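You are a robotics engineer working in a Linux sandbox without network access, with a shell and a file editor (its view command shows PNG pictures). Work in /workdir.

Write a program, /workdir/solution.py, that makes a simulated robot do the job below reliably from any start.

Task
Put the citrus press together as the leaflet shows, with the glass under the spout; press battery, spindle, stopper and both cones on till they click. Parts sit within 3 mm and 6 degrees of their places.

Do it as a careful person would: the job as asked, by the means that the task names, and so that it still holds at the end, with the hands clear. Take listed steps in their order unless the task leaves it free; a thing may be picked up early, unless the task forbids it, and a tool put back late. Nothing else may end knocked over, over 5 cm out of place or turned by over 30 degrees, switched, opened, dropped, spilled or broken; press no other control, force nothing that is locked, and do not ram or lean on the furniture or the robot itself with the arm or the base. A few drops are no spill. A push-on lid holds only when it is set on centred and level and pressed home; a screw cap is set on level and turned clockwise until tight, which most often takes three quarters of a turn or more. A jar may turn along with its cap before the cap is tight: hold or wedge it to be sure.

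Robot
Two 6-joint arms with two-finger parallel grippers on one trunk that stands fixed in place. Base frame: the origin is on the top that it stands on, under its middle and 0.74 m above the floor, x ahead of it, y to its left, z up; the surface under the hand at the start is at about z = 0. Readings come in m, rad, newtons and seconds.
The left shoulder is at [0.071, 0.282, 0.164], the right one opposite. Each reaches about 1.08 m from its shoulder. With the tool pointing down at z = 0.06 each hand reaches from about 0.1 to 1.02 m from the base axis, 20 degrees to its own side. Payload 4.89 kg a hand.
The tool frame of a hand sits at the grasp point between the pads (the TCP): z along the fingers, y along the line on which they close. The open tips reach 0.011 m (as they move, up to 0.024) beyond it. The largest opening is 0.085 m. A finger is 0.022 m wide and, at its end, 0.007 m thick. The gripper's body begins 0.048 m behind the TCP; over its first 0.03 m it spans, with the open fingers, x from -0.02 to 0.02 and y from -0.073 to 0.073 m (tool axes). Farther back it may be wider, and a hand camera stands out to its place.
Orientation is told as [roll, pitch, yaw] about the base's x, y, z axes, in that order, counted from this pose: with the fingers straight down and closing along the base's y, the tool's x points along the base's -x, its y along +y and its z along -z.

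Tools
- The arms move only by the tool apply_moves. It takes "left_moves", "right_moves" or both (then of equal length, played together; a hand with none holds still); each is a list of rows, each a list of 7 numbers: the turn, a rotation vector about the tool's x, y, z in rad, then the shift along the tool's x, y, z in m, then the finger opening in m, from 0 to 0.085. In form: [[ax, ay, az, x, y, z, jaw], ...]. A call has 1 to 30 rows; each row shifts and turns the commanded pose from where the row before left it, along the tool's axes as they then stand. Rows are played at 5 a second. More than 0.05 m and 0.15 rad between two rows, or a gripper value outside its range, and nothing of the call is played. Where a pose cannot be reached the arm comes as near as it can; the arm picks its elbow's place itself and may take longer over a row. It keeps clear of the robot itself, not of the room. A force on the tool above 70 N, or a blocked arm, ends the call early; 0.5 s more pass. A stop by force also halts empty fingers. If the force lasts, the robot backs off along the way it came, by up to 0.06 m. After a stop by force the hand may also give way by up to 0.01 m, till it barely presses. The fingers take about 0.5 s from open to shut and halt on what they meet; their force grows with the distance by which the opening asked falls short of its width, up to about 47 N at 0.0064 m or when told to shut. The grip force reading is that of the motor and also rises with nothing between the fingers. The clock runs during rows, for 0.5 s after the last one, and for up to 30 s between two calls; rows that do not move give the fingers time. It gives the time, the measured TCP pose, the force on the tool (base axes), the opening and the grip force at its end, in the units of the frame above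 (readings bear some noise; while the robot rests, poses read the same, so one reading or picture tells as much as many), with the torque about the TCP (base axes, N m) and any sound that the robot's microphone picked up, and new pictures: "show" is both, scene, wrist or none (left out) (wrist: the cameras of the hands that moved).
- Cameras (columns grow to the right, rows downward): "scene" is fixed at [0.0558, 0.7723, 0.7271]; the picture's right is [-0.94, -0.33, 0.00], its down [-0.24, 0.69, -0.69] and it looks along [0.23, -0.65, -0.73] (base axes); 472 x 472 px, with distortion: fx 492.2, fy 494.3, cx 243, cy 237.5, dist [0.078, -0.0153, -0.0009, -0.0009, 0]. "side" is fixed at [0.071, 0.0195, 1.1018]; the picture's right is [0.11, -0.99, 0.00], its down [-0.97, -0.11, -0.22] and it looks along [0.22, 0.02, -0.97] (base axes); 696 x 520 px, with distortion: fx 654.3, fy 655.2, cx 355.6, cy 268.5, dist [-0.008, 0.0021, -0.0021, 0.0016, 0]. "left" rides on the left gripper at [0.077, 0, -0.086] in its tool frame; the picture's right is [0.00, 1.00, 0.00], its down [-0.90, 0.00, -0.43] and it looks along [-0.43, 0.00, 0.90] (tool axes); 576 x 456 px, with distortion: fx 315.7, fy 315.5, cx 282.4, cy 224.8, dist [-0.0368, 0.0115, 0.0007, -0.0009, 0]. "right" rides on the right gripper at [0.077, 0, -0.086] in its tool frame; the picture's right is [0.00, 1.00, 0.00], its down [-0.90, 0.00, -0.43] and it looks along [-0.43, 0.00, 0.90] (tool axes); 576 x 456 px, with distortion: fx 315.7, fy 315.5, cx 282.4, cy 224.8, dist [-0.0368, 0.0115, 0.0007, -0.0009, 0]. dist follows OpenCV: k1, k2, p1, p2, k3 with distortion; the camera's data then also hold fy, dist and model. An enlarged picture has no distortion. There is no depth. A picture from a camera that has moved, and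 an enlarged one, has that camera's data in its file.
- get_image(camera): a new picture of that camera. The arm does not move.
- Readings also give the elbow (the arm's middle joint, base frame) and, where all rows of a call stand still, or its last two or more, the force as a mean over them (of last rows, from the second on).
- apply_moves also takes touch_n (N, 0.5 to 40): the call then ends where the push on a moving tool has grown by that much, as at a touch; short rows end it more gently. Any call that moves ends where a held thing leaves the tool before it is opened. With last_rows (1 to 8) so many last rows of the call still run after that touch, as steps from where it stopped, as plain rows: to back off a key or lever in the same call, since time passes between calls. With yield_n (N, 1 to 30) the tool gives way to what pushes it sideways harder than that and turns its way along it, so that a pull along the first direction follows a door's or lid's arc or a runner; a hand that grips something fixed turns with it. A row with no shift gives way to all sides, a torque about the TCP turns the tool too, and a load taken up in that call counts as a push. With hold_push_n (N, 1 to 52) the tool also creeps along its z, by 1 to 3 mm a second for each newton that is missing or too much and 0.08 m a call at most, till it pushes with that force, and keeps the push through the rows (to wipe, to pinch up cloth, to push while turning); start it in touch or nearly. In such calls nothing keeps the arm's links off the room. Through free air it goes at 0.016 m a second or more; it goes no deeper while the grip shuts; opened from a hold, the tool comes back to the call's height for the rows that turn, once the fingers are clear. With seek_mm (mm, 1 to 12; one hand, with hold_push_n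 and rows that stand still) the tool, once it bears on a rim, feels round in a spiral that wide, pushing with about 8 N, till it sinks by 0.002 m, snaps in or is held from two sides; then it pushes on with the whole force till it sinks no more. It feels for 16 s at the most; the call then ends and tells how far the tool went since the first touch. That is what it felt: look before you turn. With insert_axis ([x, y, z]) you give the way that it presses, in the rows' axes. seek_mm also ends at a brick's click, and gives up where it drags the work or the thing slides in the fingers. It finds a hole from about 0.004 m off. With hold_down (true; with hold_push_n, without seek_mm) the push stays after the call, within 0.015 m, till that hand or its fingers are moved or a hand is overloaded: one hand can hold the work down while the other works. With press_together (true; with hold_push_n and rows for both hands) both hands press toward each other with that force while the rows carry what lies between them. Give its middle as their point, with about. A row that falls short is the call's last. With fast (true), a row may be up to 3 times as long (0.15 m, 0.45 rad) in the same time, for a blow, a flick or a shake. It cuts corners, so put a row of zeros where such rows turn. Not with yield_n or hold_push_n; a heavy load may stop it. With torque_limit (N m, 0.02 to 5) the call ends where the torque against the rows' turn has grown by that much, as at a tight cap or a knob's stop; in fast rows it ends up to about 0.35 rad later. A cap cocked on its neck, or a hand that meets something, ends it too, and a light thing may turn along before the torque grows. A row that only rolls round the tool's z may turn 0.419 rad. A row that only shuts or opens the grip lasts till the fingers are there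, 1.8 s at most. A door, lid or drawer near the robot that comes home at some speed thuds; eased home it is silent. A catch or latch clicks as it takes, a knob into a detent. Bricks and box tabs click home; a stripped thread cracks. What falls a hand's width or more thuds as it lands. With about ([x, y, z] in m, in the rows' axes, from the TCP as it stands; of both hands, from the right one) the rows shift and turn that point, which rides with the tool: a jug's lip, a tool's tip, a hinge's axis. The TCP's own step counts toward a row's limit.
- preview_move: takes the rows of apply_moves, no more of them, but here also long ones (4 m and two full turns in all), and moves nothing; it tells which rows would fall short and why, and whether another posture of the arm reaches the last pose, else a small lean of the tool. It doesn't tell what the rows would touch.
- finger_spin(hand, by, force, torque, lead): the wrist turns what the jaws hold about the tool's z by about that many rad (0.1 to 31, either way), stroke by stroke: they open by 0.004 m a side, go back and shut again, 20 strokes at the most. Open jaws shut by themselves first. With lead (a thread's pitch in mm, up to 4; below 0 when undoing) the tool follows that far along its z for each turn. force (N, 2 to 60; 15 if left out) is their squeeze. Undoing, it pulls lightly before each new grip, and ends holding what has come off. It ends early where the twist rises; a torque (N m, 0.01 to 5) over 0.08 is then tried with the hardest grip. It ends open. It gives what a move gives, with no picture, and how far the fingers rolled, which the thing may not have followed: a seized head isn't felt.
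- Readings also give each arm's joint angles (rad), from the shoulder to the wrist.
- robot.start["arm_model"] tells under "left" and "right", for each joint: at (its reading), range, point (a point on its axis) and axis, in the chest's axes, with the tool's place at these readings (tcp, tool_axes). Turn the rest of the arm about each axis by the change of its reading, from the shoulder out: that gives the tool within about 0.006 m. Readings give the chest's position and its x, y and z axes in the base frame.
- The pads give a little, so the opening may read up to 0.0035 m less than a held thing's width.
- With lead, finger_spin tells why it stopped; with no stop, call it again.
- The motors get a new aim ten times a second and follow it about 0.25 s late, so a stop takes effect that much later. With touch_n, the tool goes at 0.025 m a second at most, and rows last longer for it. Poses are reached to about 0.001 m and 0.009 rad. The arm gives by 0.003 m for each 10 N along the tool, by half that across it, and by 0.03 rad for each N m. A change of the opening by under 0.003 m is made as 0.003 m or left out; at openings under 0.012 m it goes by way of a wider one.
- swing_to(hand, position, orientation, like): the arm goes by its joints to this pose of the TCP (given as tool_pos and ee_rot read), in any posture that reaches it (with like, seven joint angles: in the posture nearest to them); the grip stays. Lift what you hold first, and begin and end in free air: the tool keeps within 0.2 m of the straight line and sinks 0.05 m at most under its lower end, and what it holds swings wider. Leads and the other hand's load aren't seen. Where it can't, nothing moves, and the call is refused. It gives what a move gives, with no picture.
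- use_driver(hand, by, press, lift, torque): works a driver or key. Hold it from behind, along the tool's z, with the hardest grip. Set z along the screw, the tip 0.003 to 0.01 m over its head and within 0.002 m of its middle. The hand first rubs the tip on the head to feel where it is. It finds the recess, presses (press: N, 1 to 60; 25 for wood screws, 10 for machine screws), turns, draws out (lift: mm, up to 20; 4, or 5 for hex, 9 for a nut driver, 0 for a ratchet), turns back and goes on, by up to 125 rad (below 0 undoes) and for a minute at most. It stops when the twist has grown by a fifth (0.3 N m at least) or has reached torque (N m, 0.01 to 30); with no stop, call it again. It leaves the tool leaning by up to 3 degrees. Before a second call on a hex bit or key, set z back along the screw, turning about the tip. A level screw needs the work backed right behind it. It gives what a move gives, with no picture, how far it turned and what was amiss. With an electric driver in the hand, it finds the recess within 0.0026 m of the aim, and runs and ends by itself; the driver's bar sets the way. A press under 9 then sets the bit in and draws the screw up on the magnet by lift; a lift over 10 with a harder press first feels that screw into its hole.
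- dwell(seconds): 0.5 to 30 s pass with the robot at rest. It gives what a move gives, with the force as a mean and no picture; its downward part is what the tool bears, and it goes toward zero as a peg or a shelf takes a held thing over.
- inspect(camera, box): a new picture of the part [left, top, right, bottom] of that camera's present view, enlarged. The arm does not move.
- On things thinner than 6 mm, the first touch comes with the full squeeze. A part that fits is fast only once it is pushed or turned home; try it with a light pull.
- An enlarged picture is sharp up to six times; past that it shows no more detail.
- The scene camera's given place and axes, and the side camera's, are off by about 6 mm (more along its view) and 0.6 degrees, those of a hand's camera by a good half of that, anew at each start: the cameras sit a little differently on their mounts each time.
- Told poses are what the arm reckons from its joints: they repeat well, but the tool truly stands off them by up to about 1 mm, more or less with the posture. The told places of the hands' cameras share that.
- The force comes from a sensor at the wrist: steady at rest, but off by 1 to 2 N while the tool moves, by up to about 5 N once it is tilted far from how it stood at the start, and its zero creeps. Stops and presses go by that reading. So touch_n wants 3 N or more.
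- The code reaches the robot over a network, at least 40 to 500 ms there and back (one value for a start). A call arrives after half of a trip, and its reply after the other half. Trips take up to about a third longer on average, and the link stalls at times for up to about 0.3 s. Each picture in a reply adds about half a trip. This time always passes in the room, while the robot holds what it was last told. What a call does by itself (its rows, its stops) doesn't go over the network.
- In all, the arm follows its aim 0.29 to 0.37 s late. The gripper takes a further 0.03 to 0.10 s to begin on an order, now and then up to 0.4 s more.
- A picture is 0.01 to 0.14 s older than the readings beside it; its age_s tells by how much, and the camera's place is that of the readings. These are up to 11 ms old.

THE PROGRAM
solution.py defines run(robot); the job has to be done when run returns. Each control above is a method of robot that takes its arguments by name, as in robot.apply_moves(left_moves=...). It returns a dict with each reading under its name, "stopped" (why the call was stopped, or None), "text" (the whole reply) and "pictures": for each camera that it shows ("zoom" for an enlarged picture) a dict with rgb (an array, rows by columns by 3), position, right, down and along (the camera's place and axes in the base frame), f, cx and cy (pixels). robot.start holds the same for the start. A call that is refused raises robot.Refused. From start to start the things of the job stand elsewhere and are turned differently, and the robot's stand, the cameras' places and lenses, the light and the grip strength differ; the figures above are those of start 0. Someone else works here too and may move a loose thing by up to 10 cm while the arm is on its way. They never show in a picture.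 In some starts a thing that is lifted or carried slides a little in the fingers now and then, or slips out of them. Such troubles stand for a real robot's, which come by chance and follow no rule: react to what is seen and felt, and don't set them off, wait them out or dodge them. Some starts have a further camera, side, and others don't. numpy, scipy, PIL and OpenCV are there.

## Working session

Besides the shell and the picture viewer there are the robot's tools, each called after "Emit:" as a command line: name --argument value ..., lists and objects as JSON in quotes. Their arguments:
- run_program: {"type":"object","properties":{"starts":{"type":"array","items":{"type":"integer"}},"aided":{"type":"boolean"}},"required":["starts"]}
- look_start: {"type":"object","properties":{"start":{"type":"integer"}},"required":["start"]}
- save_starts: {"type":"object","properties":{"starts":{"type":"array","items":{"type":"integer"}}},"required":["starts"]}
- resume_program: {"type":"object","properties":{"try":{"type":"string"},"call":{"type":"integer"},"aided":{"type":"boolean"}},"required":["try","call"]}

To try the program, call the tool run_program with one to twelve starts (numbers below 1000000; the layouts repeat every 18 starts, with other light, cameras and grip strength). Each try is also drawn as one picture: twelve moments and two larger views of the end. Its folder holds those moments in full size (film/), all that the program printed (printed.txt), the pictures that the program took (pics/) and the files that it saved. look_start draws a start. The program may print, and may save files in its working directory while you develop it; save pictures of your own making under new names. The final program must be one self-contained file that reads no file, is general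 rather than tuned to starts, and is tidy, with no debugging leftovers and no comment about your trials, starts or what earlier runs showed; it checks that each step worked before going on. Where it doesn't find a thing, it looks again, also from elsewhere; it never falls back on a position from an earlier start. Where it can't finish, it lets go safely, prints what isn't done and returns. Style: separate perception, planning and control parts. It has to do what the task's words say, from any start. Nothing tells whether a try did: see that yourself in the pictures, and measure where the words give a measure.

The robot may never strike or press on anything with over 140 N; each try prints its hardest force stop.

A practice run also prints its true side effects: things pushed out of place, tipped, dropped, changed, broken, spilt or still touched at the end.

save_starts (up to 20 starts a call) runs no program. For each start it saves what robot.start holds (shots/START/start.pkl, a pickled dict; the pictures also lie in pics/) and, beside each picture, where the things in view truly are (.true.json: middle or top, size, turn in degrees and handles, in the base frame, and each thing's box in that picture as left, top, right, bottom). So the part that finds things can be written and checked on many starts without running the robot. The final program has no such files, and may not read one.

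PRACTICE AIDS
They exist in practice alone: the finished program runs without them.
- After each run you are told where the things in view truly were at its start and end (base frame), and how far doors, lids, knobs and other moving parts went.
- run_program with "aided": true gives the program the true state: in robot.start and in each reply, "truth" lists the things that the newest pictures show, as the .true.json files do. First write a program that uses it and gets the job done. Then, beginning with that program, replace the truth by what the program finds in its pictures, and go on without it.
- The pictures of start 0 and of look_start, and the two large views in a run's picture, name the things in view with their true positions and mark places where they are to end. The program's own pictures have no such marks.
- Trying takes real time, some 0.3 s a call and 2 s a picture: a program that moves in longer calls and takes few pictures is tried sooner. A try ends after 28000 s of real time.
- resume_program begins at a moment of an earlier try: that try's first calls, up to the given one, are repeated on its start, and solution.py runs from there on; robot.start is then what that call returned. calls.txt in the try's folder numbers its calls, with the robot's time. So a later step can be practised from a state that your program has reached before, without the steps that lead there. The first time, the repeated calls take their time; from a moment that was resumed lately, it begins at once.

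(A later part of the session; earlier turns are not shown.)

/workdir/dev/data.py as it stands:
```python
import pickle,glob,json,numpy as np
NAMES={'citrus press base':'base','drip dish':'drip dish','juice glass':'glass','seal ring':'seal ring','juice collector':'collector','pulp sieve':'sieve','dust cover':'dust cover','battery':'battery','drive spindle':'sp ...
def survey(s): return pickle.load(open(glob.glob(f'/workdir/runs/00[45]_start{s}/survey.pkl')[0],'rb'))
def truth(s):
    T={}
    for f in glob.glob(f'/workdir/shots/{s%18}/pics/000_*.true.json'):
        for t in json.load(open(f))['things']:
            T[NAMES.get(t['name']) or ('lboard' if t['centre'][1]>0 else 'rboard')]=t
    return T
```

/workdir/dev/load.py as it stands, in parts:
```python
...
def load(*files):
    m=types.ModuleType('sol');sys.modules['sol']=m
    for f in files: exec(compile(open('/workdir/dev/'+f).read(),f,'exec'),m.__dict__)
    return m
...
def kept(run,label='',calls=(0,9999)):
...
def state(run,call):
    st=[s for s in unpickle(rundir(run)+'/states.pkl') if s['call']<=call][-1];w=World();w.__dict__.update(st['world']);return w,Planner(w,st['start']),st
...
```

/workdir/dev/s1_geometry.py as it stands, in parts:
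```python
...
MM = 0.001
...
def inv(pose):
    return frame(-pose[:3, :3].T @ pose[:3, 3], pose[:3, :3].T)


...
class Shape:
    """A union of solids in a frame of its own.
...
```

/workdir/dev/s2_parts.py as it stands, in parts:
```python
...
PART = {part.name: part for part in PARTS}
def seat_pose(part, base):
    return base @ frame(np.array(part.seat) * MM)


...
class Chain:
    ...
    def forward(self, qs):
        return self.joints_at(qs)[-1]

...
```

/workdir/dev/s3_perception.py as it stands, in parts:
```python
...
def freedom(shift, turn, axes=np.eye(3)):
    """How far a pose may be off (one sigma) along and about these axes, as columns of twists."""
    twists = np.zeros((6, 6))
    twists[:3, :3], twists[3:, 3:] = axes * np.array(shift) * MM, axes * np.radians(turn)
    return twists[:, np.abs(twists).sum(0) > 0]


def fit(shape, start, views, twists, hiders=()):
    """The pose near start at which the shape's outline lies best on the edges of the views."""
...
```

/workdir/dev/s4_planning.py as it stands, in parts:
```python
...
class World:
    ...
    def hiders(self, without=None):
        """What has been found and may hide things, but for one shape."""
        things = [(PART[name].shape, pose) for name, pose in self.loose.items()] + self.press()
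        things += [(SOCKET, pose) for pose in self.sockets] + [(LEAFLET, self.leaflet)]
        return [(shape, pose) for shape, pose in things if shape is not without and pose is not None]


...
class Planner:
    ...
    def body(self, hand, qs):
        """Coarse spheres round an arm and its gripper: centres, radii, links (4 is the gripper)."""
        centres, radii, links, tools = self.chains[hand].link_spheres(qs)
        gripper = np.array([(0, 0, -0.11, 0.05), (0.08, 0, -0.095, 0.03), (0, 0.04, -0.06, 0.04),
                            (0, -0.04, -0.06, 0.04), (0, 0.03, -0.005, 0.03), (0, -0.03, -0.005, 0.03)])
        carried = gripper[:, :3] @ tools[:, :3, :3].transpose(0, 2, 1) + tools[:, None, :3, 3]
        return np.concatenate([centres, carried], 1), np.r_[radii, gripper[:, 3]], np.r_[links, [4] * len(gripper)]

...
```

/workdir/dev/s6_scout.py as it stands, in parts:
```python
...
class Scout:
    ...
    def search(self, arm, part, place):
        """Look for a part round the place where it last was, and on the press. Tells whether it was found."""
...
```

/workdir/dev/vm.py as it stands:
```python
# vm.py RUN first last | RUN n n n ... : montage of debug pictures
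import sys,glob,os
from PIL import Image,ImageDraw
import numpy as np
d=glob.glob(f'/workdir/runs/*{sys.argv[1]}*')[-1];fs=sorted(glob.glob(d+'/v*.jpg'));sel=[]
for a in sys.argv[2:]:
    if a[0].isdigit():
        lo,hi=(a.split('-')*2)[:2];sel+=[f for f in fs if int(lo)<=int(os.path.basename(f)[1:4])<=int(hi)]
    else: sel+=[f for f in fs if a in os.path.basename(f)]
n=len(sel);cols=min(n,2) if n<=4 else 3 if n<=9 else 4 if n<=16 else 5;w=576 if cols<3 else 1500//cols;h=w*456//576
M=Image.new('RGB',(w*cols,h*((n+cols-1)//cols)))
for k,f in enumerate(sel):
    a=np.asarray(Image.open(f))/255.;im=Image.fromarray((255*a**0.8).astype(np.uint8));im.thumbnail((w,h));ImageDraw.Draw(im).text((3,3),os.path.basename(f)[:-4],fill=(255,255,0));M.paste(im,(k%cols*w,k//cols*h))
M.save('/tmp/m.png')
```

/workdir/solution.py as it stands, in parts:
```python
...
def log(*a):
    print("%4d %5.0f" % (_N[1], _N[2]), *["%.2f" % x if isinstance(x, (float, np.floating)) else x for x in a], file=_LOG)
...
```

```bash
cd /workdir; cat > /tmp/a.py <<'E'
from load import *
w,P,st=state('024_start59',69)
def parts(hand,q):
    c,r,l=P.body(hand,np.array([q]));c=c[0]
    out={}
    for a,b in ((2,0),(3,0),(4,0),(4,1),(3,1)):
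        d=np.linalg.norm(c[l==a][:,None]-c[l==b],axis=2)-r[l==a][:,None]-r[l==b]
        out[a,b]=(round(d.min()*1000),np.unravel_index(d.argmin(),d.shape))
    return {k:(v[0],int(v[1][0]),int(v[1][1])) for k,v in out.items()}
q=np.array([-1.089,-0.681,2.525,1.503,1.541,-2.423])
print(P.chains['right'].shoulder,P.chains['right'].forward(q)[0][:3,3])
for d in (-0.3,-0.15,0,0.06,0.12,0.3,0.6,1,1.4,2):
    print(d,parts('right',q+[0,0,0,0,0,d]))
E
dev/r /tmp/a.py; grep -l "fell short" runs/*/printed.txt
```

```text
[ 0.06 -0.42  0.16] [ 0.24 -0.46  0.13]
-0.3 {(2, 0): (107, 5, 7), (3, 0): (99, 3, 4), (4, 0): (24, 4, 3), (4, 1): (114, 0, 12), (3, 1): (69, 1, 12)}
-0.15 {(2, 0): (107, 5, 7), (3, 0): (99, 3, 4), (4, 0): (20, 2, 3), (4, 1): (114, 0, 12), (3, 1): (69, 1, 12)}
0 {(2, 0): (107, 5, 7), (3, 0): (99, 3, 4), (4, 0): (17, 2, 3), (4, 1): (114, 0, 12), (3, 1): (69, 1, 12)}
0.06 {(2, 0): (107, 5, 7), (3, 0): (99, 3, 4), (4, 0): (16, 2, 3), (4, 1): (114, 0, 12), (3, 1): (69, 1, 12)}
0.12 {(2, 0): (107, 5, 7), (3, 0): (99, 3, 4), (4, 0): (15, 2, 3), (4, 1): (114, 0, 12), (3, 1): (69, 1, 12)}
0.3 {(2, 0): (107, 5, 7), (3, 0): (99, 3, 4), (4, 0): (11, 4, 4), (4, 1): (114, 0, 12), (3, 1): (69, 1, 12)}
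0.6 {(2, 0): (107, 5, 7), (3, 0): (99, 3, 4), (4, 0): (6, 4, 4), (4, 1): (114, 0, 12), (3, 1): (69, 1, 12)}
1 {(2, 0): (107, 5, 7), (3, 0): (99, 3, 4), (4, 0): (3, 4, 4), (4, 1): (104, 1, 12), (3, 1): (69, 1, 12)}
1.4 {(2, 0): (107, 5, 7), (3, 0): (99, 3, 4), (4, 0): (6, 4, 4), (4, 1): (95, 1, 12), (3, 1): (69, 1, 12)}
2 {(2, 0): (107, 5, 7), (3, 0): (99, 3, 4), (4, 0): (19, 4, 4), (4, 1): (103, 1, 12), (3, 1): (69, 1, 12)}
runs/017_start42/printed.txt
runs/024_start59/printed.txt
runs/025_start59/printed.txt
```

```bash
cd /workdir; cat > dev/stat.py <<'E'
import sys,glob,re,collections
key=sys.argv[1];S=collections.defaultdict(list)
for f in sorted(sum([glob.glob(f'/workdir/runs/{p}*/log.txt') for p in sys.argv[2:]],[])):
    part=None
    for l in open(f):
        m=re.search(r'===== (.*)',l)
        if m: part=m[1]
        m=re.search(r'\d+ +\d+ '+key+r' ([\d.]+)',l)
        if m: S[part].append(round(float(m[1])*100))
for k,v in S.items(): print(k,*sorted(v))
E
mv dev/stat.py dev/scores.py; for k in "close look" "pre-grasp" "in hand" seated; do echo "-- $k"; python3 dev/scores.py "$k" 019 024; done
```

```text
-- close look
battery 51 52 53 54 62 65 68 70 71 72 73 73 74 75
drip dish 71 72 73 73 73 74 75 78 79 81
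glass 57 64 65 66 67 68 73
spindle 56 56 60 61 62 62 68 71 72 72 73 75
seal ring 0 0 0 50 70 71 71 72 75 75 76 78
collector 74 77 80 82 82 84
stopper 3 15 19 19 32 44 45 47 85 88 89 89 91 93
sieve 48 70 74 76 78 79
small cone 66 67 67 70 73
large cone 64 73 73 74 74
dust cover 45 50 52 52 52
-- pre-grasp
battery 0 29 51 52 62 66 66 66 67 69 69 69 76 77
drip dish 5 69 75 75 76 77 77 77 81 85
glass 54 57 64 66 68 71 73
spindle 23 52 59 65 67 71 71 72 73 73 76 79
seal ring 65 73 74 74 76 77 78 79 84
collector 74 75 79 79 80 82
stopper 36 84 88 89 91 94 95 97
sieve 76 78 78 79 80 84
small cone 67 68 69 70 71
large cone 40 62 62 69 72
dust cover 47 49 57 59 63
-- in hand
battery 28 38 53 58 59 59 60 62 69 72 75 76 81 85 85 86 87 87 90 91 91
drip dish 9 25 38 50 52 66 66 66 68 68 68 69 69 71 72 72 72 73 73 74 78 80 81 81
glass 38 40 43 45 45 46 48 48 49 50 50 50 51 52
spindle 44 46 50 53 56 57 57 59 60 60 60 61 61 61 62 63 65 69 71 74 75
seal ring 30 33 40 68 69 70 77 78 78 78 78 79 79 80 83 84 84 85 86
collector 63 63 65 66 66 67 67 68 69 69 72 73
stopper 46 49 69 71 74 77 77 79 81 82 83 84 84 85 86 87 88
sieve 62 63 65 66 67 68 70 70 70 72 72 73 74
small cone 52 55 57 58 58 58 58 59 61 68
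large cone 53 55 61 63 64 64 65 68 70 70
dust cover 32 36 38 41 43 44 44 52 54 56
-- seated
drip dish 71 74 75 75 75 78 79
glass 49 49 52 52 56 56 65
seal ring 3 60 68 70 74 74 75
collector 70 75 78 79 80 84
sieve 69 70 71 71 73 74
large cone 32 32 33 38
dust cover 42 45 47 50 56
stopper 2 91 94
small cone 46
```

```bash
cd /workdir; sed -n '/===== drip dish/,/===== glass/p' runs/024_start54/log.txt | grep -v ' @$'| cut -c1-140; sed -n '/===== stopper/,/===== sieve/p' runs/024_start54/log.txt | grep -v ' @$'| cut -c1-140 | grep -v "base\|collector"
```

```text
 110   231 ===== drip dish
 116   240 close look 0.74 [ 242.4 -260.6    7.9] tilt 0.0 yaw 0.0 d[ 0.  -0.3  0.5] r[-0. -0. -0.]
 116   240 plan right 2.9 w66 open 81 tilt 8/8 seat
 119   247 pre-grasp 0.76 d[-0.3  0.5  0.1] r[ 0. -0. -0.]
 122   253 SETBACK stopped in row 3 (right hand): the held thing left the tool; the commanded pose is now the measured one
 132   271 search 0.69 [ 242.4 -259.8    7.5] tilt 0.0 yaw 0.0
 138   280 close look 0.73 [ 242.6 -260.1    7.9] tilt 0.0 yaw 0.0 d[ 0.1 -0.3  0.4] r[ 0.  0. -0.]
 138   280 plan right 2.9 w66 open 81 tilt 8/8 seat
 141   284 pre-grasp 0.77 d[-0.4  0.4  0. ] r[-0. -0.  0.]
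 148   294 in hand 0.66 232 d[ 0.4  0.2 -0.3] r[-0.2  0.3 -0. ]
 148   294 base 0.68 107 d[ 0.7 -0.8  0.5] r[0.  0.  0.2]
 151   299 in hand 0.50 230 d[ 0.1 -0.  -0.1] r[-0.2 -0.1 -0. ]
 151   299 base 0.67 133 d[-0.1  0.1 -0.4] r[ 0.  0. -0.]
 153   302 touch at [ 0.01 -1.02 -0.59] force [-0.7  0.8  2.5]
 161   312 base 0.52 146 d[ 0.5  0.6 -0.5] r[ 0.   0.  -0.3]
 161   312 seated 0.75 [100.1  -0.4  11.3] tilt 0.3 yaw -0.0
 161   312 ===== glass
 309   591 ===== stopper
 315   602 close look 0.89 [230.7 206.3   6.5] tilt 0.0 yaw -0.0 d[ 0.2 -0.  -1.6] r[ 0.  0. -0.]
 315   602 plan left 1.5 w20 open 35 tilt 0/0 seat
 318   609 pre-grasp 0.84 d[-0.5  0.5  0.2] r[ 0. -0.  0.]
 325   619 in hand 0.77 48 d[-0.2  0.3  0.2] r[ 0.  -0.3  0. ]
 328   624 in hand 0.86 53 d[-0.  -0.  -0.1] r[-0.1 -0.2 -0. ]
 330   627 touch at [-0.32 -0.28  6.81] force [-0.1  0.4 -0.7]
 331   644 seek at [-2.22 -5.98 -0.99] False
 332   646 press 15 at [-2.22 -5.78 -0.69] force [0.5 2.5 1.8] False
 333   648 press 25 at [ 0.58 -6.68 -4.09] force [ 2.5  1.5 24.4] False
 341   660 seated 0.91 [ 79.   -4.6 102.7] tilt 0.4 yaw -0.0
 341   660 SETBACK it sits askew
 347   672 close look 0.88 [385.9   1.2 102.2] tilt 0.0 yaw -7.3 d[-0.1 -0.3 -0.3] r[-0.2  0.3  0. ]
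 347   672 plan left 1.6 w20 open 35 tilt 0/0 seat
 350   677 pre-grasp 0.88 d[0.2 0.5 0.1] r[-0. -0.  0.]
 357   686 in hand 0.79 52 d[ 0.1  0.1 -0.2] r[ 0.  -0.3 -0. ]
 360   690 in hand 0.84 53 d[-0.1  0.  -0.1] r[-0.  -0.2 -0. ]
 362   694 touch at [ 0.57 -0.28 -1.23] force [0.3 0.4 1.7]
 363   695 press 15 at [ 0.47 -0.68 -1.43] force [0.6 0.4 4. ] False
 364   698 press 25 at [ 2.77 -0.88 -4.63] force [ 4.   0.7 23.2] False
 372   710 seated 0.94 [ 79.5  -4.  102.7] tilt 0.1 yaw 0.0
 372   710 SETBACK it sits askew
 378   722 close look 0.93 [386.6   2.1 102.5] tilt 0.0 yaw -7.3 d[-0.1  0.2  0.3] r[ 0.  0. -0.]
 378   722 plan left 1.6 w20 open 35 tilt 0/0 seat
 381   727 pre-grasp 0.91 d[-0.1  0.3  0.1] r[-0. -0.  0.]
 388   735 in hand 0.82 49 d[-0.1  0.1 -0.2] r[ 0.  -0.2  0. ]
 391   740 in hand 0.88 49 d[-0.1  0.  -0. ] r[-0.  -0.2 -0. ]
 393   743 touch at [-0.14 -0.64 -0.69] force [0.  0.1 2.1]
 394   745 press 15 at [ 0.06 -1.14 -0.89] force [-0.1  0.6  4.2] False
 395   747 press 25 at [ 2.76 -1.34 -4.39] force [ 4.   0.4 23.5] True
 397   750 ===== sieve
```

```bash
cd /workdir; sed -n '/===== collector/,/===== sieve/p' runs/024_start54/log.txt | grep -v ' @$'| cut -c1-140 | head -32; sed -n '/^32[6-9] /p;/^33[0-4] /p' runs/024_start54/trace.txt | cut -c1-330; python3 dev/vm.py 024_start54 stopper_hover stopper_seated
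```

```text
 280   544 ===== collector
 286   553 close look 0.74 [401.9 251.2   8.1] tilt 0.0 yaw 178.9 d[ 0.9  0.5 -1.3] r[0.  0.  0.1]
 286   553 plan left 0.6 w3 open 20 tilt 0/0 seat
 289   560 pre-grasp 0.75 d[-0.4 -1.8  0.2] r[-0.  -0.  -0.1]
 296   573 in hand 0.69 182 d[1.3 0.7 0.3] r[-0.5 -0.5  1.1]
 296   573 base 0.53 170 d[0.1 0.8 0.1] r[ 0.  0. -1.]
 299   577 in hand 0.69 181 d[ 0.1  0.1 -0. ] r[0.1 0.2 0.2]
 299   577 base 0.56 273 d[ 0.   0.2 -0.5] r[ 0.   0.  -0.1]
 301   580 touch at [ 0.32 -0.52  0.97] force [0.3 0.2 0.2]
 309   591 base 0.54 250 d[ 0.1 -0.6 -0. ] r[0.  0.  0.2]
 309   591 seated 0.70 [  0.1  -0.7 100.2] tilt 0.3 yaw -0.1
 309   591 ===== stopper
 315   602 close look 0.89 [230.7 206.3   6.5] tilt 0.0 yaw -0.0 d[ 0.2 -0.  -1.6] r[ 0.  0. -0.]
 315   602 plan left 1.5 w20 open 35 tilt 0/0 seat
 318   609 pre-grasp 0.84 d[-0.5  0.5  0.2] r[ 0. -0.  0.]
 325   619 in hand 0.77 48 d[-0.2  0.3  0.2] r[ 0.  -0.3  0. ]
 325   619 base 0.53 118 d[-0.7  0.5  0.3] r[ 0.   0.  -0.1]
 325   619 collector 0.68 200 d[ 0.2 -0.1  0.2] r[ 0.  0. -0.]
 328   624 in hand 0.86 53 d[-0.  -0.  -0.1] r[-0.1 -0.2 -0. ]
 328   624 base 0.54 184 d[0.  0.2 0.4] r[0. 0. 0.]
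 328   624 collector 0.67 368 d[ 0.2 -0.1  0. ] r[ 0.  -0.  -0.1]
 330   627 touch at [-0.32 -0.28  6.81] force [-0.1  0.4 -0.7]
 331   644 seek at [-2.22 -5.98 -0.99] False
 332   646 press 15 at [-2.22 -5.78 -0.69] force [0.5 2.5 1.8] False
 333   648 press 25 at [ 0.58 -6.68 -4.09] force [ 2.5  1.5 24.4] False
 341   660 base 0.50 173 d[ 1.1 -1.9 -0.2] r[ 0.   0.  -0.1]
 341   660 seated 0.91 [ 79.   -4.6 102.7] tilt 0.4 yaw -0.0
 341   660 SETBACK it sits askew
 347   672 close look 0.88 [385.9   1.2 102.2] tilt 0.0 yaw -7.3 d[-0.1 -0.3 -0.3] r[-0.2  0.3  0. ]
 347   672 plan left 1.6 w20 open 35 tilt 0/0 seat
 350   677 pre-grasp 0.88 d[0.2 0.5 0.1] r[-0. -0.  0.]
 357   686 in hand 0.79 52 d[ 0.1  0.1 -0.2] r[ 0.  -0.3 -0. ]
326 left 11 {'touch_n': 6.0} jaw 10.0 open 19.6 grip 45 pos [390.5   5.7 161.1] err [ 0.1  -0.41  0.67] F [ 0.1 -0.1 -0.2] 
327 left 2 {} jaw 10.0 open 19.9 grip 45 pos [390.5   5.7 161.2] err [ 0.1  -0.41  0.77] F [0.  0.1 0. ] 
329 left 2 {'touch_n': 6.0} jaw 10.0 open 19.9 grip 45 pos [386.2   6.9 151.7] err [-0.42  0.22 -0.99] F [ 0.3  0.2 -0.6] 
330 left 7 {'touch_n': 6} jaw 10.0 open 19.9 grip 45 pos [386.3   6.4 147.5] err [-0.32 -0.28 14.81] F [-0.1  0.4 -0.7] {'stopped': 'stopped in row 4 (left hand): touch'}
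331 left 4 {'hold_push_n': 20, 'seek_mm': 4} jaw 10.0 open 19.6 grip 45 pos [384.4   0.7 139.7] err [-1.9 -5.7 -7.8] F [11.7  9.9  5.7] {'the left tool went since the first touch': [-0.0024, -0.006, 0.0001]}
332 left 5 {'touch_n': 15} jaw 10.0 open 19.6 grip 45 pos [384.4   0.9 140. ] err [-1.9  -5.5   1.76] F [0.5 2.5 1.8] {'stopped': 'stopped in row 5 (left hand): touch'}
333 left 7 {'touch_n': 25} jaw 10.0 open 19.6 grip 45 pos [387.2  -0.  136.6] err [ 2.8  -0.9   9.66] F [ 2.5  1.5 24.4] 
334 left 2 {} jaw 28.0 open 28.3 grip 0 pos [387.6  -0.4 138.8] err [ 3.2  -1.3  11.86] F [-0.1  0.5 -0.3] 
```

View /tmp/m.png

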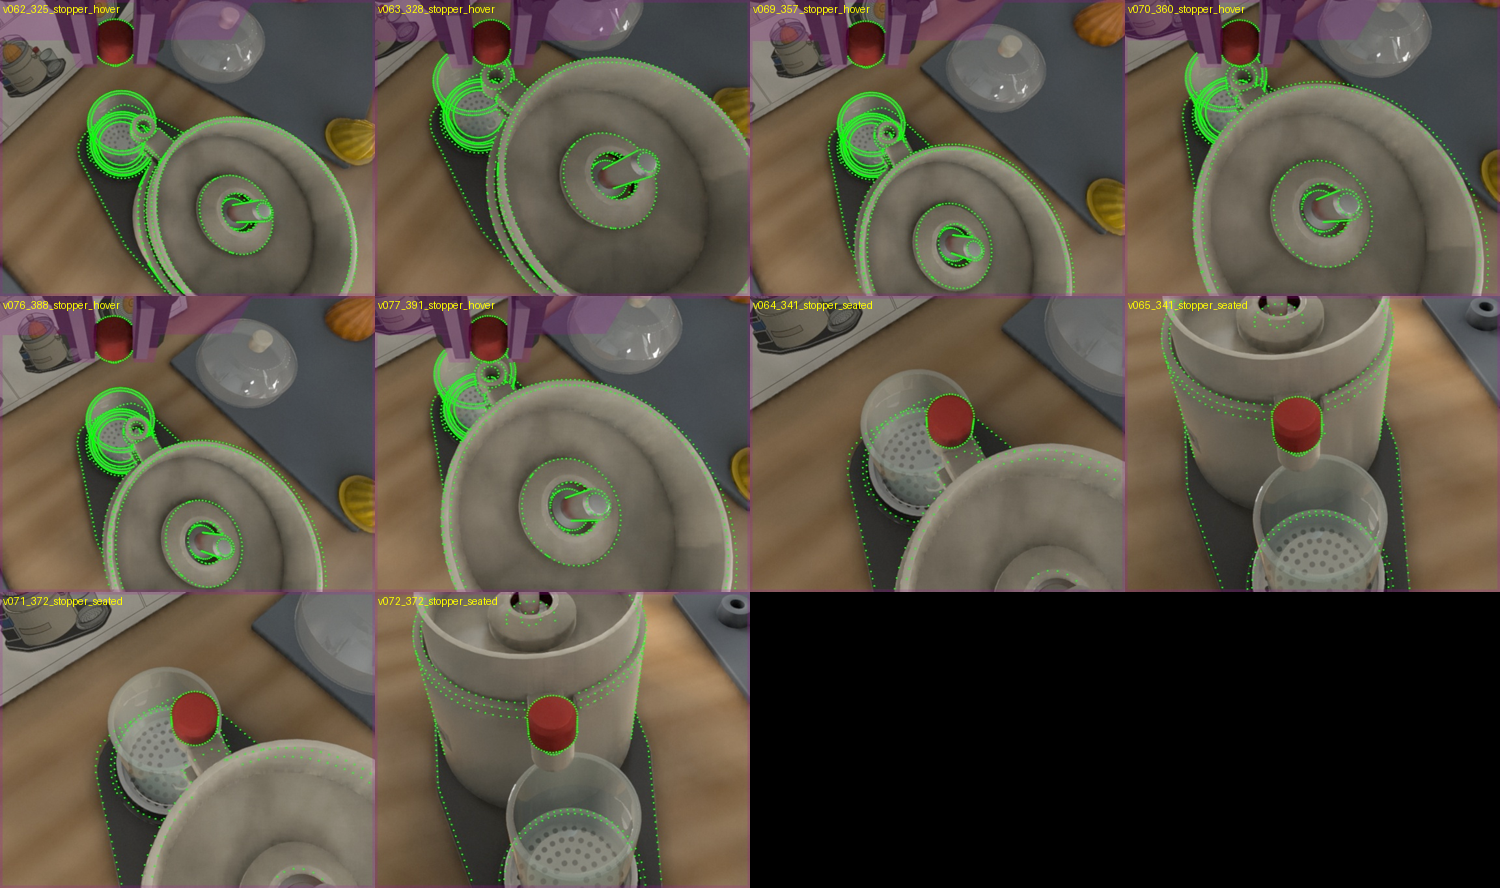

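```bash
cd /workdir; for s in 54 55; do sed -n '/===== sieve/,$p' runs/024_start$s/log.txt | grep -v ' @$'| grep -v "close look\|pre-grasp" | cut -c1-120; echo; done
```

```text
 397   750 ===== sieve
 403   761 plan left 0.6 w3 open 20 tilt 0/0 seat
 413   778 in hand 0.62 239 d[ 1.4 -0.5  0.6] r[ 0.6 -0.3 -0. ]
 413   778 base 0.58 128 d[ 0.1 -1.4  1.2] r[0.  0.  0.7]
 413   778 collector 0.79 66 d[0.6 1.8 0.1] r[-0.  -0.  -0.5]
 416   782 in hand 0.66 239 d[ 0.  -0.   0.2] r[ 0. -0. -0.]
 416   782 base 0.62 231 d[-0.2  0.2  0.8] r[0.  0.  0.2]
 416   782 collector 0.81 113 d[0.4 1.6 0. ] r[-0.  -0.  -0.5]
 418   786 touch at [-0.36 -0.42 -2.53] force [-0.2 -0.6  0.6]
 427   803 base 0.50 181 d[ 0.7 -1.2 -2.1] r[ 0.  0. -0.]
 427   803 seated 0.70 [  0.6  -0.2 119.2] tilt 0.3 yaw 0.0
 427   803 ===== small cone
 434   820 plan right 0.7 w42 open 57 tilt 0/0 seat
 444   837 in hand 0.58 88 d[-0.7  0.1  1.1] r[-0.2 -3.  -0. ]
 444   837 base 0.50 116 d[-0.4  1.   0.8] r[ 0.  0. -0.]
 447   840 in hand 0.57 89 d[-0.3  0.1  0.3] r[-0.1 -1.3 -0. ]
 447   840 base 0.55 228 d[0.1 0.1 0.7] r[0.  0.  0.1]
 449   845 touch at [ 0.35  0.12 -1.31] force [-0.8  0.8  1.2]
 450   847 press 15 at [ 0.45  0.22 -1.41] force [-1.   1.   1.3] False
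 451   849 press 25 at [ 0.45  0.22 -2.21] force [-0.6  0.4  1.3] False
 452   852 press 34 at [ 0.35  0.32 -2.41] force [-1.1  0.3  1.9] False
 460   863 base 0.67 143 d[-0.1  0.2  0.6] r[ 0.   0.  -0.1]
 460   863 seated 0.46 [ -0.    0.5 125.7] tilt 0.4 yaw -0.0
 465   879 fingertips 32 at [ 0.07 -0.91 -5.96] [-5.7  5.1 30. ] False
 466   880 fingertips 42 at [-0.03 -1.31 -6.86] [-7.6  4.5 42.6] True
 467   882 ===== large cone
 474   899 plan right 0.6 w57 open 72 tilt 0/0 seat
 486   919 in hand 0.61 61 d[-0.2  0.3  0.2] r[-0.3 -0.5 -0. ]
 486   919 base 0.49 125 d[ 0.2 -0.3  0.3] r[0.  0.  0.1]
 489   922 in hand 0.64 61 d[-0.1  0.2  0.3] r[-0.2 -0.5 -0. ]
 489   922 base 0.52 239 d[0.1 0.1 0.5] r[ 0.   0.  -0.2]
 491   928 touch at [ 0.3   0.73 -3.23] force [0.  1.4 1.6]
 500   939 base 0.70 141 d[-0.   0.1 -0.2] r[0.  0.  0.2]
 500   939 seated 0.32 [ -0.2  -0.1 125.4] tilt 0.1 yaw 0.0
 505   953 fingertips 32 at [-0.3   0.25 -4.67] [-6.7  6.  30. ] True
 506   955 ===== dust cover
 513   969 plan right 0.6 w20 open 35 tilt 0/0 seat
 523   986 in hand 0.52 126 d[-0.9  0.3  0.2] r[-0.2 -0.8 -0. ]
 523   986 base 0.53 135 d[-0.3 -0.   0.2] r[0.  0.  0.1]
 523   986 sieve 0.45 278 d[-0.6  0.2 -1.3] r[-0. -0.  0.]
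 526   990 in hand 0.56 126 d[-0.4  0.1  0.1] r[-0.1 -0.3 -0. ]
 526   990 base 0.52 254 d[0.3 0.  0. ] r[0. 0. 0.]
 526   990 sieve 0.46 514 d[-0.6  0.3 -1.7] r[-0.  0.  0.]
 528   993 touch at [ 0.31  1.1  -0.12] force [0.2 1.7 0.2]
 536  1004 base 0.50 212 d[ 0.  -0.1 -1.3] r[ 0.   0.  -0.1]
 536  1004 seated 0.56 [ -1.   -1.5 135.1] tilt 0.1 yaw -0.0
 537  1009 real time 1202.80

 285   646 ===== sieve
 291   658 plan left 0.6 w3 open 20 tilt 0/0 seat
 301   679 in hand 0.72 242 d[-0.4 -0.7  0.5] r[ 0.5 -0.2 -0. ]
 301   679 base 0.56 116 d[ 0.8 -0.2  0. ] r[ 0.   0.  -0.2]
 301   679 collector 0.69 73 d[-0.8  0.6 -0. ] r[0. 0. 1.]
 304   684 in hand 0.74 240 d[-0.  -0.1  0.2] r[ 0.1  0.  -0. ]
 304   684 base 0.56 230 d[ 0.1  0.  -0.5] r[0.  0.  0.1]
 304   684 collector 0.69 116 d[-0.8  0.6 -0. ] r[ 0.  -0.   0.9]
 306   689 touch at [ 0.77 -0.14 -1.53] force [0.6 0.6 1. ]
 314   704 base 0.65 173 d[ 0.1  0.2 -0.6] r[0. 0. 0.]
 314   704 seated 0.73 [ -0.   -0.7 119.3] tilt 0.1 yaw 0.0
 314   704 ===== small cone
 321   721 plan right 0.7 w42 open 57 tilt 0/0 seat
 331   742 in hand 0.58 85 d[0.  0.  0.4] r[-0.  -1.5 -0. ]
 331   742 base 0.65 66 d[ 0.5 -0.4  0.5] r[ 0.   0.  -0.2]
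 334   746 in hand 0.59 88 d[-0.5  0.   0.9] r[ 0.1 -2.3  0. ]
 334   746 base 0.66 120 d[-0.  -0.1  0.7] r[0.  0.  0.1]
 336   752 touch at [-0.18  0.07 -1.07] force [-0.7 -0.8  1.3]
 337   754 press 15 at [ 0.12  0.27 -1.17] force [-1.3 -0.8  3.1] False
 338   756 press 25 at [-0.28  0.47 -2.57] force [-1.8 -1.6  0.5] True
 340   760 ===== large cone
 346   778 plan right 0.6 w57 open 72 tilt 0/0 seat
 356   801 in hand 0.70 66 d[-0.3 -0.1 -0. ] r[0.1 0.2 0. ]
 356   801 base 0.65 63 d[-0.1  0.2  0.4] r[0.  0.  0.2]
 359   806 in hand 0.70 65 d[-0.1  0.   0.1] r[0.  0.2 0. ]
 359   806 base 0.64 124 d[-0.1 -0.   0.6] r[0.  0.  0.1]
 361   812 touch at [ 0.55  0.53 -3.52] force [-0.3 -1.   2.4]
 369   825 base 0.77 82 d[-0.1 -0.2 -0.1] r[ 0.   0.  -0.3]
 369   825 seated 0.32 [ -2.1  -0.4 117.5] tilt 0.9 yaw -0.0
 374   842 fingertips 32 at [ 0.   -0.06  3.16] [-5.8  4.4 29.6] True
 375   844 ===== dust cover
 382   860 plan right 0.6 w20 open 35 tilt 0/0 seat
 394   884 in hand 0.41 125 d[ 0.2  0.2 -0.1] r[ 0.1 -0.1  0. ]
 394   884 base 0.62 67 d[ 0.1 -0.   0.2] r[0.  0.  0.4]
 394   884 sieve 0.67 280 d[-0.1 -0.2 -1.8] r[-0.  0. -0.]
 397   888 in hand 0.43 125 d[-0.3  0.1  0.1] r[-0.1 -0.2 -0. ]
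 397   888 base 0.65 131 d[0.1 0.1 0.5] r[0.  0.  0.1]
 397   888 sieve 0.65 515 d[-0.  -0.1 -2.6] r[ 0.  0. -0.]
 399   893 touch at [-0.34 -0.62 -4.4 ] force [-0.5 -0.6  1.8]
 408   909 base 0.53 208 d[-0.5 -0.3 -0.9] r[ 0.   0.  -0.5]
 408   909 seated 0.47 [  0.7   0.1 134.8] tilt 0.2 yaw 0.0
 410   915 real time 990.56
```

```bash
cd /workdir; python3 dev/vm.py 024_start55 sieve_seated large_cone_seated dust_cover_seated small_cone_hover; python3 -c "
import json;d=json.load(open('shots/1/pics/000_side.true.json')) if __import__('os').path.exists('shots/1/pics/000_side.true.json') else json.load(open('shots/1/pics/000_scene.true.json'))
for t in (d if isinstance(d,list) else d.get('things',d)): print(str(t)[:260])"
```

```text
{'name': 'citrus press base', 'centre': [0.325, 0.033, 0.053], 'size': [0.234, 0.132, 0.106], 'yaw': -167.0, 'tilt': 0, 'foot_top_z': [0.0, 0.106], 'box': [308, 268, 373, 381]}
{'name': 'drip dish', 'centre': [0.293, -0.297, 0.015], 'size': [0.066, 0.066, 0.013], 'yaw': 75.0, 'tilt': 0, 'foot_top_z': [0.008, 0.021], 'box': [468, 377, 501, 411]}
{'name': 'juice glass', 'centre': [0.422, -0.375, 0.044], 'size': [0.056, 0.055, 0.072], 'yaw': -23.0, 'tilt': 0, 'foot_top_z': [0.008, 0.08], 'box': [524, 332, 562, 361]}
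{'name': 'seal ring', 'centre': [0.252, 0.217, 0.013], 'size': [0.038, 0.038, 0.009], 'yaw': 5.0, 'tilt': 0, 'foot_top_z': [0.008, 0.017], 'box': [238, 317, 256, 335]}
{'name': 'juice collector', 'centre': [0.375, 0.241, 0.025], 'size': [0.145, 0.112, 0.034], 'yaw': -101.0, 'tilt': 0, 'foot_top_z': [0.008, 0.042], 'box': [224, 237, 287, 291]}
{'name': 'pulp sieve', 'centre': [0.352, 0.405, 0.022], 'size': [0.116, 0.116, 0.027], 'yaw': -87.0, 'tilt': 0, 'foot_top_z': [0.008, 0.035], 'box': [156, 225, 211, 278]}
{'name': 'dust cover', 'centre': [0.405, -0.173, 0.039], 'size': [0.108, 0.108, 0.062], 'yaw': -92.0, 'tilt': 0, 'foot_top_z': [0.008, 0.07], 'box': [418, 296, 470, 348]}
{'name': 'battery', 'centre': [0.197, -0.347, 0.016], 'size': [0.02, 0.04, 0.064], 'yaw': 178.0, 'tilt': 83, 'foot_top_z': [0.0, 0.032], 'box': [474, 431, 513, 465]}
{'name': 'drive spindle', 'centre': [0.227, 0.363, 0.016], 'size': [0.018, 0.018, 0.062], 'yaw': -124.0, 'tilt': 96, 'foot_top_z': [0.004, 0.028], 'box': [169, 300, 189, 326]}
{'name': 'spout stopper', 'centre': [0.244, 0.169, 0.02], 'size': [0.02, 0.02, 0.024], 'yaw': 50.0, 'tilt': 0, 'foot_top_z': [0.008, 0.032], 'box': [260, 332, 270, 342]}
{'name': 'small cone', 'centre': [0.239, -0.189, 0.027], 'size': [0.052, 0.052, 0.037], 'yaw': 168.0, 'tilt': 0, 'foot_top_z': [0.008, 0.045], 'box': [413, 387, 438, 413]}
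{'name': 'large cone', 'centre': [0.438, -0.274, 0.032], 'size': [0.058, 0.058, 0.048], 'yaw': -98.0, 'tilt': 0, 'foot_top_z': [0.008, 0.056], 'box': [480, 311, 509, 338]}
{'name': 'citrus press leaflet', 'centre': [0.611, 0.083, 0.133], 'size': [0.42, 0.193, 0.265], 'yaw': -85.0, 'tilt': 0, 'foot_top_z': [0.0, 0.265], 'box': [263, 93, 462, 262]}
{'name': 'citrus press parts board', 'centre': [0.338, 0.302, 0.011], 'size': [0.29, 0.25, 0.022], 'yaw': -88.0, 'tilt': 0, 'foot_top_z': [0.0, 0.022], 'box': [144, 205, 308, 352]}
```

View /tmp/m.png

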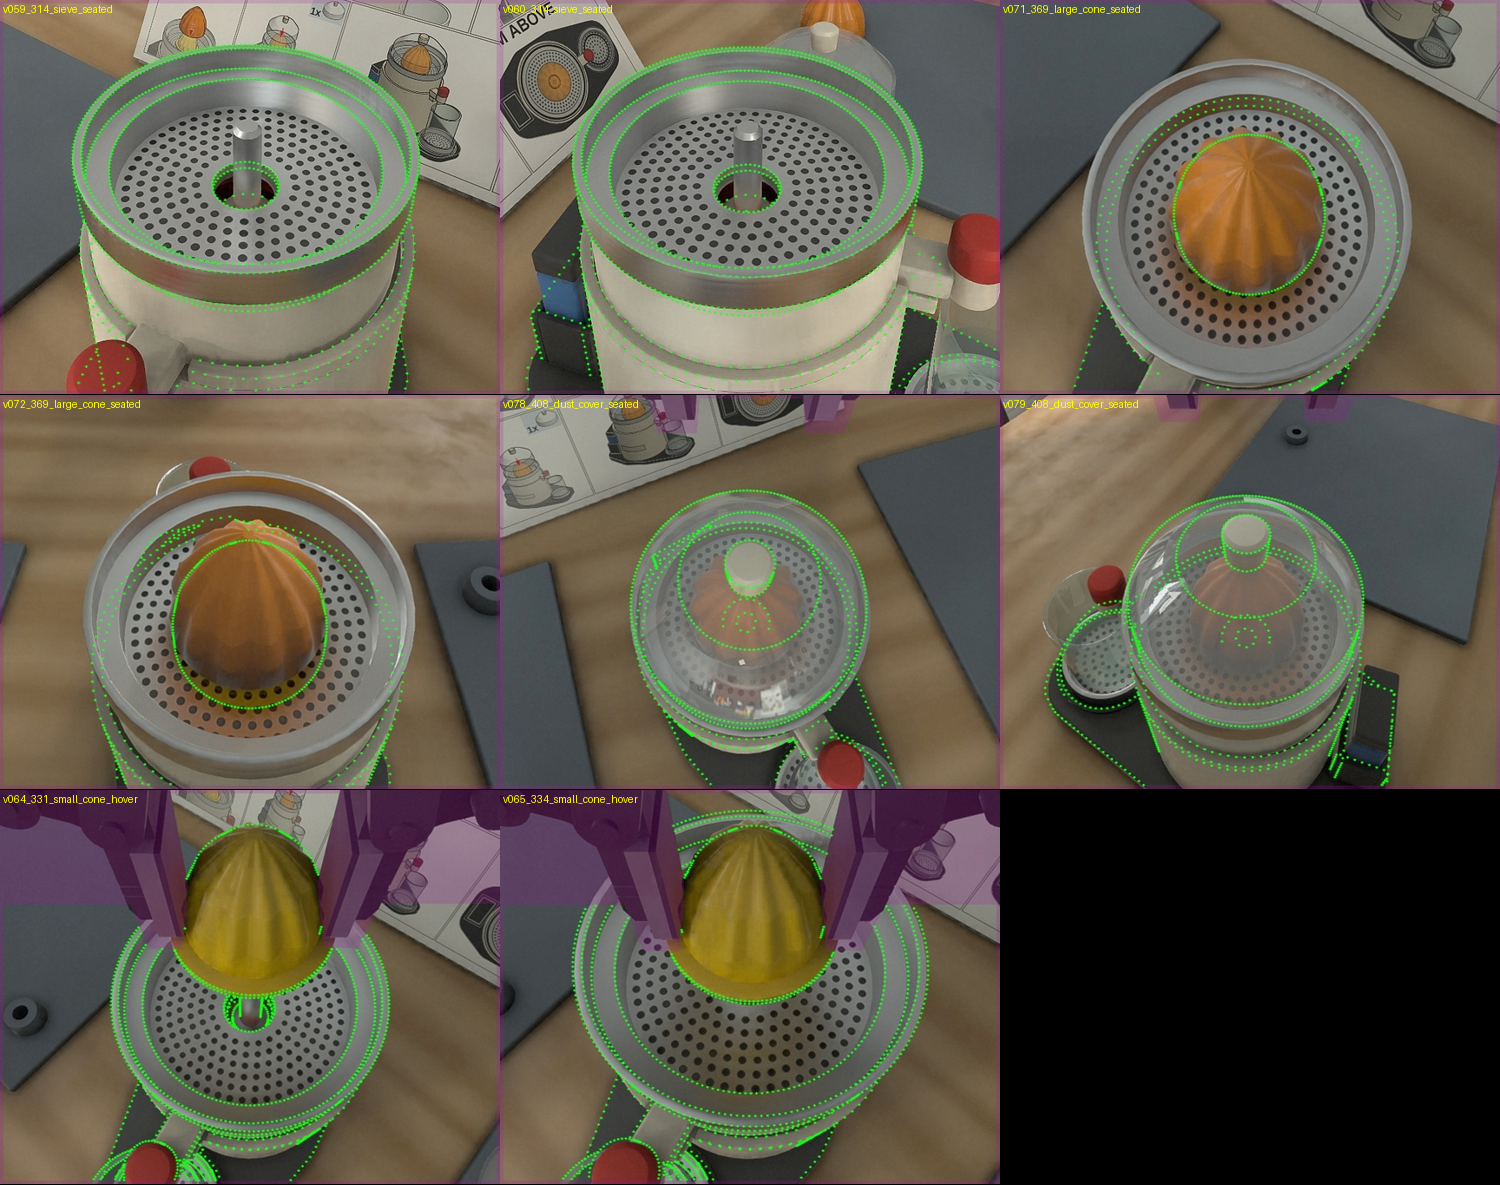

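```bash
cd /workdir; cat > /tmp/a.py <<'E'
from load import *
for run in ('024_start54','024_start55','024_start56','024_start58'):
    print(run)
    for k in kept(run,'seated'):
        name=k['label'][:-7]
        if name not in('collector','sieve','large cone','small cone','dust cover'): continue
        w,P,st=state(run,k['call']);V=k['views'];w.base=k['things'][1][1];w.fitted[name]=inv(w.base)@k['things'][0][1]
        out=[]
        for n in ('spindle','collector','sieve','large cone','dust cover'):
            if n in w.fitted and not (n=='spindle' and 'small cone' in w.fitted):
                sh=PART[n].shape
                if n=='large cone': sh=Shape(*sh.solids,flutes=0.8)
                f=fit(sh,seat_pose(PART[n],w.base),V,freedom((2,2,1.5),(0,0,1)),w.hiders(PART[n].shape))
                out.append('%s %.2f/%d %s'%(n[:5],f.score,f.count,((f.pose-seat_pose(PART[n],w.base))[:3,3]/MM).round(1)))
        print('  ',name[:6],(w.base[:3,3]/MM).round(1),*out)
E
dev/r /tmp/a.py
```

```text
024_start54
   collec [307.8  17.4  -0.5] spind 0.58/117 [ 0.4  0.  -1. ] colle 0.70/421 [-0.2 -0.8  0.3]
   sieve [307.7  15.9   0.1] spind 0.59/110 [-0.1 -0.1 -1.3] colle 0.45/53 [ 0.6  0.4 -0.7] sieve 0.69/678 [ 0.8 -0.4 -0.7]
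   small  [307.2  17.1   2.1] colle 0.64/22 [-0.4  0.6 -0.1] sieve 0.79/643 [ 0.3 -0.2 -2. ]
   large  [307.5  17.    2.8] colle 0.66/11 [ 0.9 -0.8  0.3] sieve 0.81/643 [ 0.2 -0.1 -2.6] large 0.59/162 [-0.1 -0.1 -2.7]
   dust c [307.5  16.9   1.7] colle 0.63/40 [-1.4 -0.8 -0.9] sieve 0.57/621 [-2.  -2.3 -1.6] large 0.36/145 [ 0.   0.  -2.1] dust  0.55/308 [-1.3 -1.4 -1.9]
024_start55
   collec [345.5  38.2   0.6] spind 0.66/120 [-0.  -0.2 -0.8] colle 0.83/423 [-0.1  0.4 -0.2]
   sieve [345.5  38.    0.9] spind 0.52/104 [-0.1  0.  -0.6] colle 0.64/52 [-0.5  0.8 -0.1] sieve 0.73/674 [-0.2  0.6 -0.6]
   large  [345.7  37.4   3.1] colle 0.78/23 [-0.3  0.6  0.2] sieve 0.83/642 [-0.   0.6 -2.9] large 0.58/162 [-0.1 -0.  -2.4]
   dust c [345.3  37.3   2.8] colle 0.38/25 [-0.2 -1.6 -0.6] sieve 0.65/630 [-1.2 -1.1 -2.4] large 0.38/141 [ 0.4 -0.1 -2. ] dust  0.47/309 [-0.6 -0.2 -2.2]
024_start56
   collec [303.3 -69.5   0.4] spind 0.61/135 [-0.2 -0.2 -0.1] colle 0.80/429 [-0.3  0.2  0.2]
   sieve [303.9 -70.1   0.6] spind 0.63/111 [-0.3 -0.2 -1.4] colle 0.48/50 [-0.4 -0.4 -0.4] sieve 0.70/686 [-0.6  0.1  0.2]
   large  [303.2 -69.7   1.7] colle 0.60/41 [-0.3 -0.5 -1. ] sieve 0.80/644 [ 0.  -0.3 -1.5] large 0.56/160 [ 0.3 -0.1 -1.9]
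   dust c [303.2 -69.7   2.9] colle 0.62/18 [-1.4 -0.2 -0.1] sieve 0.63/630 [-0.  -0.5 -2.6] large 0.36/139 [ 0.  -0.4 -2.9] dust  0.48/307 [-0.4 -0.7 -2.6]
024_start58
   collec [272.9 -63.3   0.6] spind 0.57/137 [-0.4 -0.3 -0.1] colle 0.79/427 [-0.2 -0.1 -0.3]
   sieve [273.7 -60.4   7.1] spind 0.37/117 [-3.2 -1.2 -1.4] colle 0.31/201 [-0.3 -3.   1.5] sieve 0.68/685 [-2.2 -2.1 -2.8]
   sieve [272.8 -63.1   1.8] spind 0.51/109 [ 0.  -0.1 -1.1] colle 0.65/64 [ 0.8  0.7 -0.6] sieve 0.74/682 [ 0.7  1.  -2. ]
   dust c [272.2 -63.1   0.2] colle 0.30/185 [-0.1 -0.6  1.9] sieve 0.66/615 [ 0.  -0.3  0.1] large 0.34/143 [ 0.6 -0.4 -0. ] dust  0.43/283 [0.6 0.9 0.2]
```

```bash
cd /workdir; python3 dev/vm.py 024_start54 dust_cover_pre dust_cover_hover; sed -n '/^51[4-9] /p;/^52[0-9] /p;/^53[01] /p' runs/024_start54/trace.txt | cut -c1-200; grep -A4 "== dust" runs/024_start54/log.txt | cut -c1-150;  grep "pre-grasp" runs/024_start54/log.txt | tail -1
```

```text
514 right 22 {} jaw 35.0 open 35.6 grip 0 pos [ 392.9 -169.5  124.6] err [ 0.11 -0.13 -0.23] F [-0.4  0.7 -0.5] 
515 right 2 {} jaw 35.0 open 35.6 grip 0 pos [ 392.9 -169.6  124.6] err [ 0.11 -0.23 -0.23] F [-0.6  1.1 -0.4] 
517 right 9 {'touch_n': 6.0} jaw 35.0 open 35.6 grip 0 pos [ 393.5 -168.5   80. ] err [-0.02  0.4   0.04] F [-1.1  1.3 -0.4] 
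518 right 2 {} jaw 10.0 open 19.6 grip 39 pos [ 393.4 -168.5   80.1] err [-0.12  0.4   0.14] F [-1.1  1.7 -0.5] 
519 right 3 {} jaw 10.0 open 19.6 grip 38 pos [ 393.4 -168.6  101.5] err [-0.12  0.3  -0.46] F [-0.4  0.4 -1.3] 
520 right 4 {} jaw 10.0 open 19.6 grip 38 pos [ 393.2 -168.5  146.5] err [-0.32  0.4  -0.46] F [-0.5  1.4 -0.9] 
521 right 6 {} jaw 10.0 open 19.6 grip 39 pos [307.2  18.1 269.4] err [-0.27  1.12 -0.16] F [-0.9  0.4 -0.6] 
522 right 2 {} jaw 10.0 open 19.6 grip 39 pos [307.5  17.8 269.2] err [ 0.03  0.82 -0.36] F [-1.   0.5 -0.5] 
524 right 8 {'touch_n': 6.0} jaw 10.0 open 19.6 grip 39 pos [308.   16.9 232.9] err [ 0.64  0.06 -0.23] F [-0.5  1.2 -0.4] 
525 right 2 {} jaw 10.0 open 19.6 grip 39 pos [308.1  16.9 233.1] err [ 0.74  0.06 -0.03] F [-0.6  1.3 -0.6] 
527 right 2 {'touch_n': 6.0} jaw 10.0 open 19.6 grip 39 pos [307.9  16.8 225.7] err [ 0.11 -0.2   0.38] F [-0.7  0.8 -0.4] 
528 right 7 {'touch_n': 6} jaw 10.0 open 19.6 grip 39 pos [308.1  18.1 213.2] err [0.31 1.1  7.88] F [0.2 1.7 0.2] {'stopped': 'stopped in row 7 (right hand): touch'}
529 right 2 {} jaw 28.0 open 28.0 grip 0 pos [307.2  16.9 212.9] err [-0.9 -1.2 -0.3] F [0.  0.5 0.1] 
530 right 4 {} jaw 28.0 open 28.0 grip 0 pos [307.7  18.  258.5] err [-1.05 -1.02  0.31] F [-0.6  0.8 -0.5] 
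531 right 2 {} jaw 28.0 open 28.0 grip 0 pos [311.6  24.3 306.4] err [-0.95 -1.46  0.08] F [-0.4  1.1 -1.5] 
 506   955 ===== dust cover
 506   955 @
 513   969 close look 0.52 [ 392.8 -169.4    7. ] tilt 0.0 yaw 0.0 d[-0.5  0.1 -1.7] r[-0. -0.  0.]
 513   969 plan right 0.6 w20 open 35 tilt 0/0 seat
 516   976 pre-grasp 0.57 d[0.7 0.5 0.1] r[-0.  0.  0.]
 516   976 pre-grasp 0.57 d[0.7 0.5 0.1] r[-0.  0.  0.]
```

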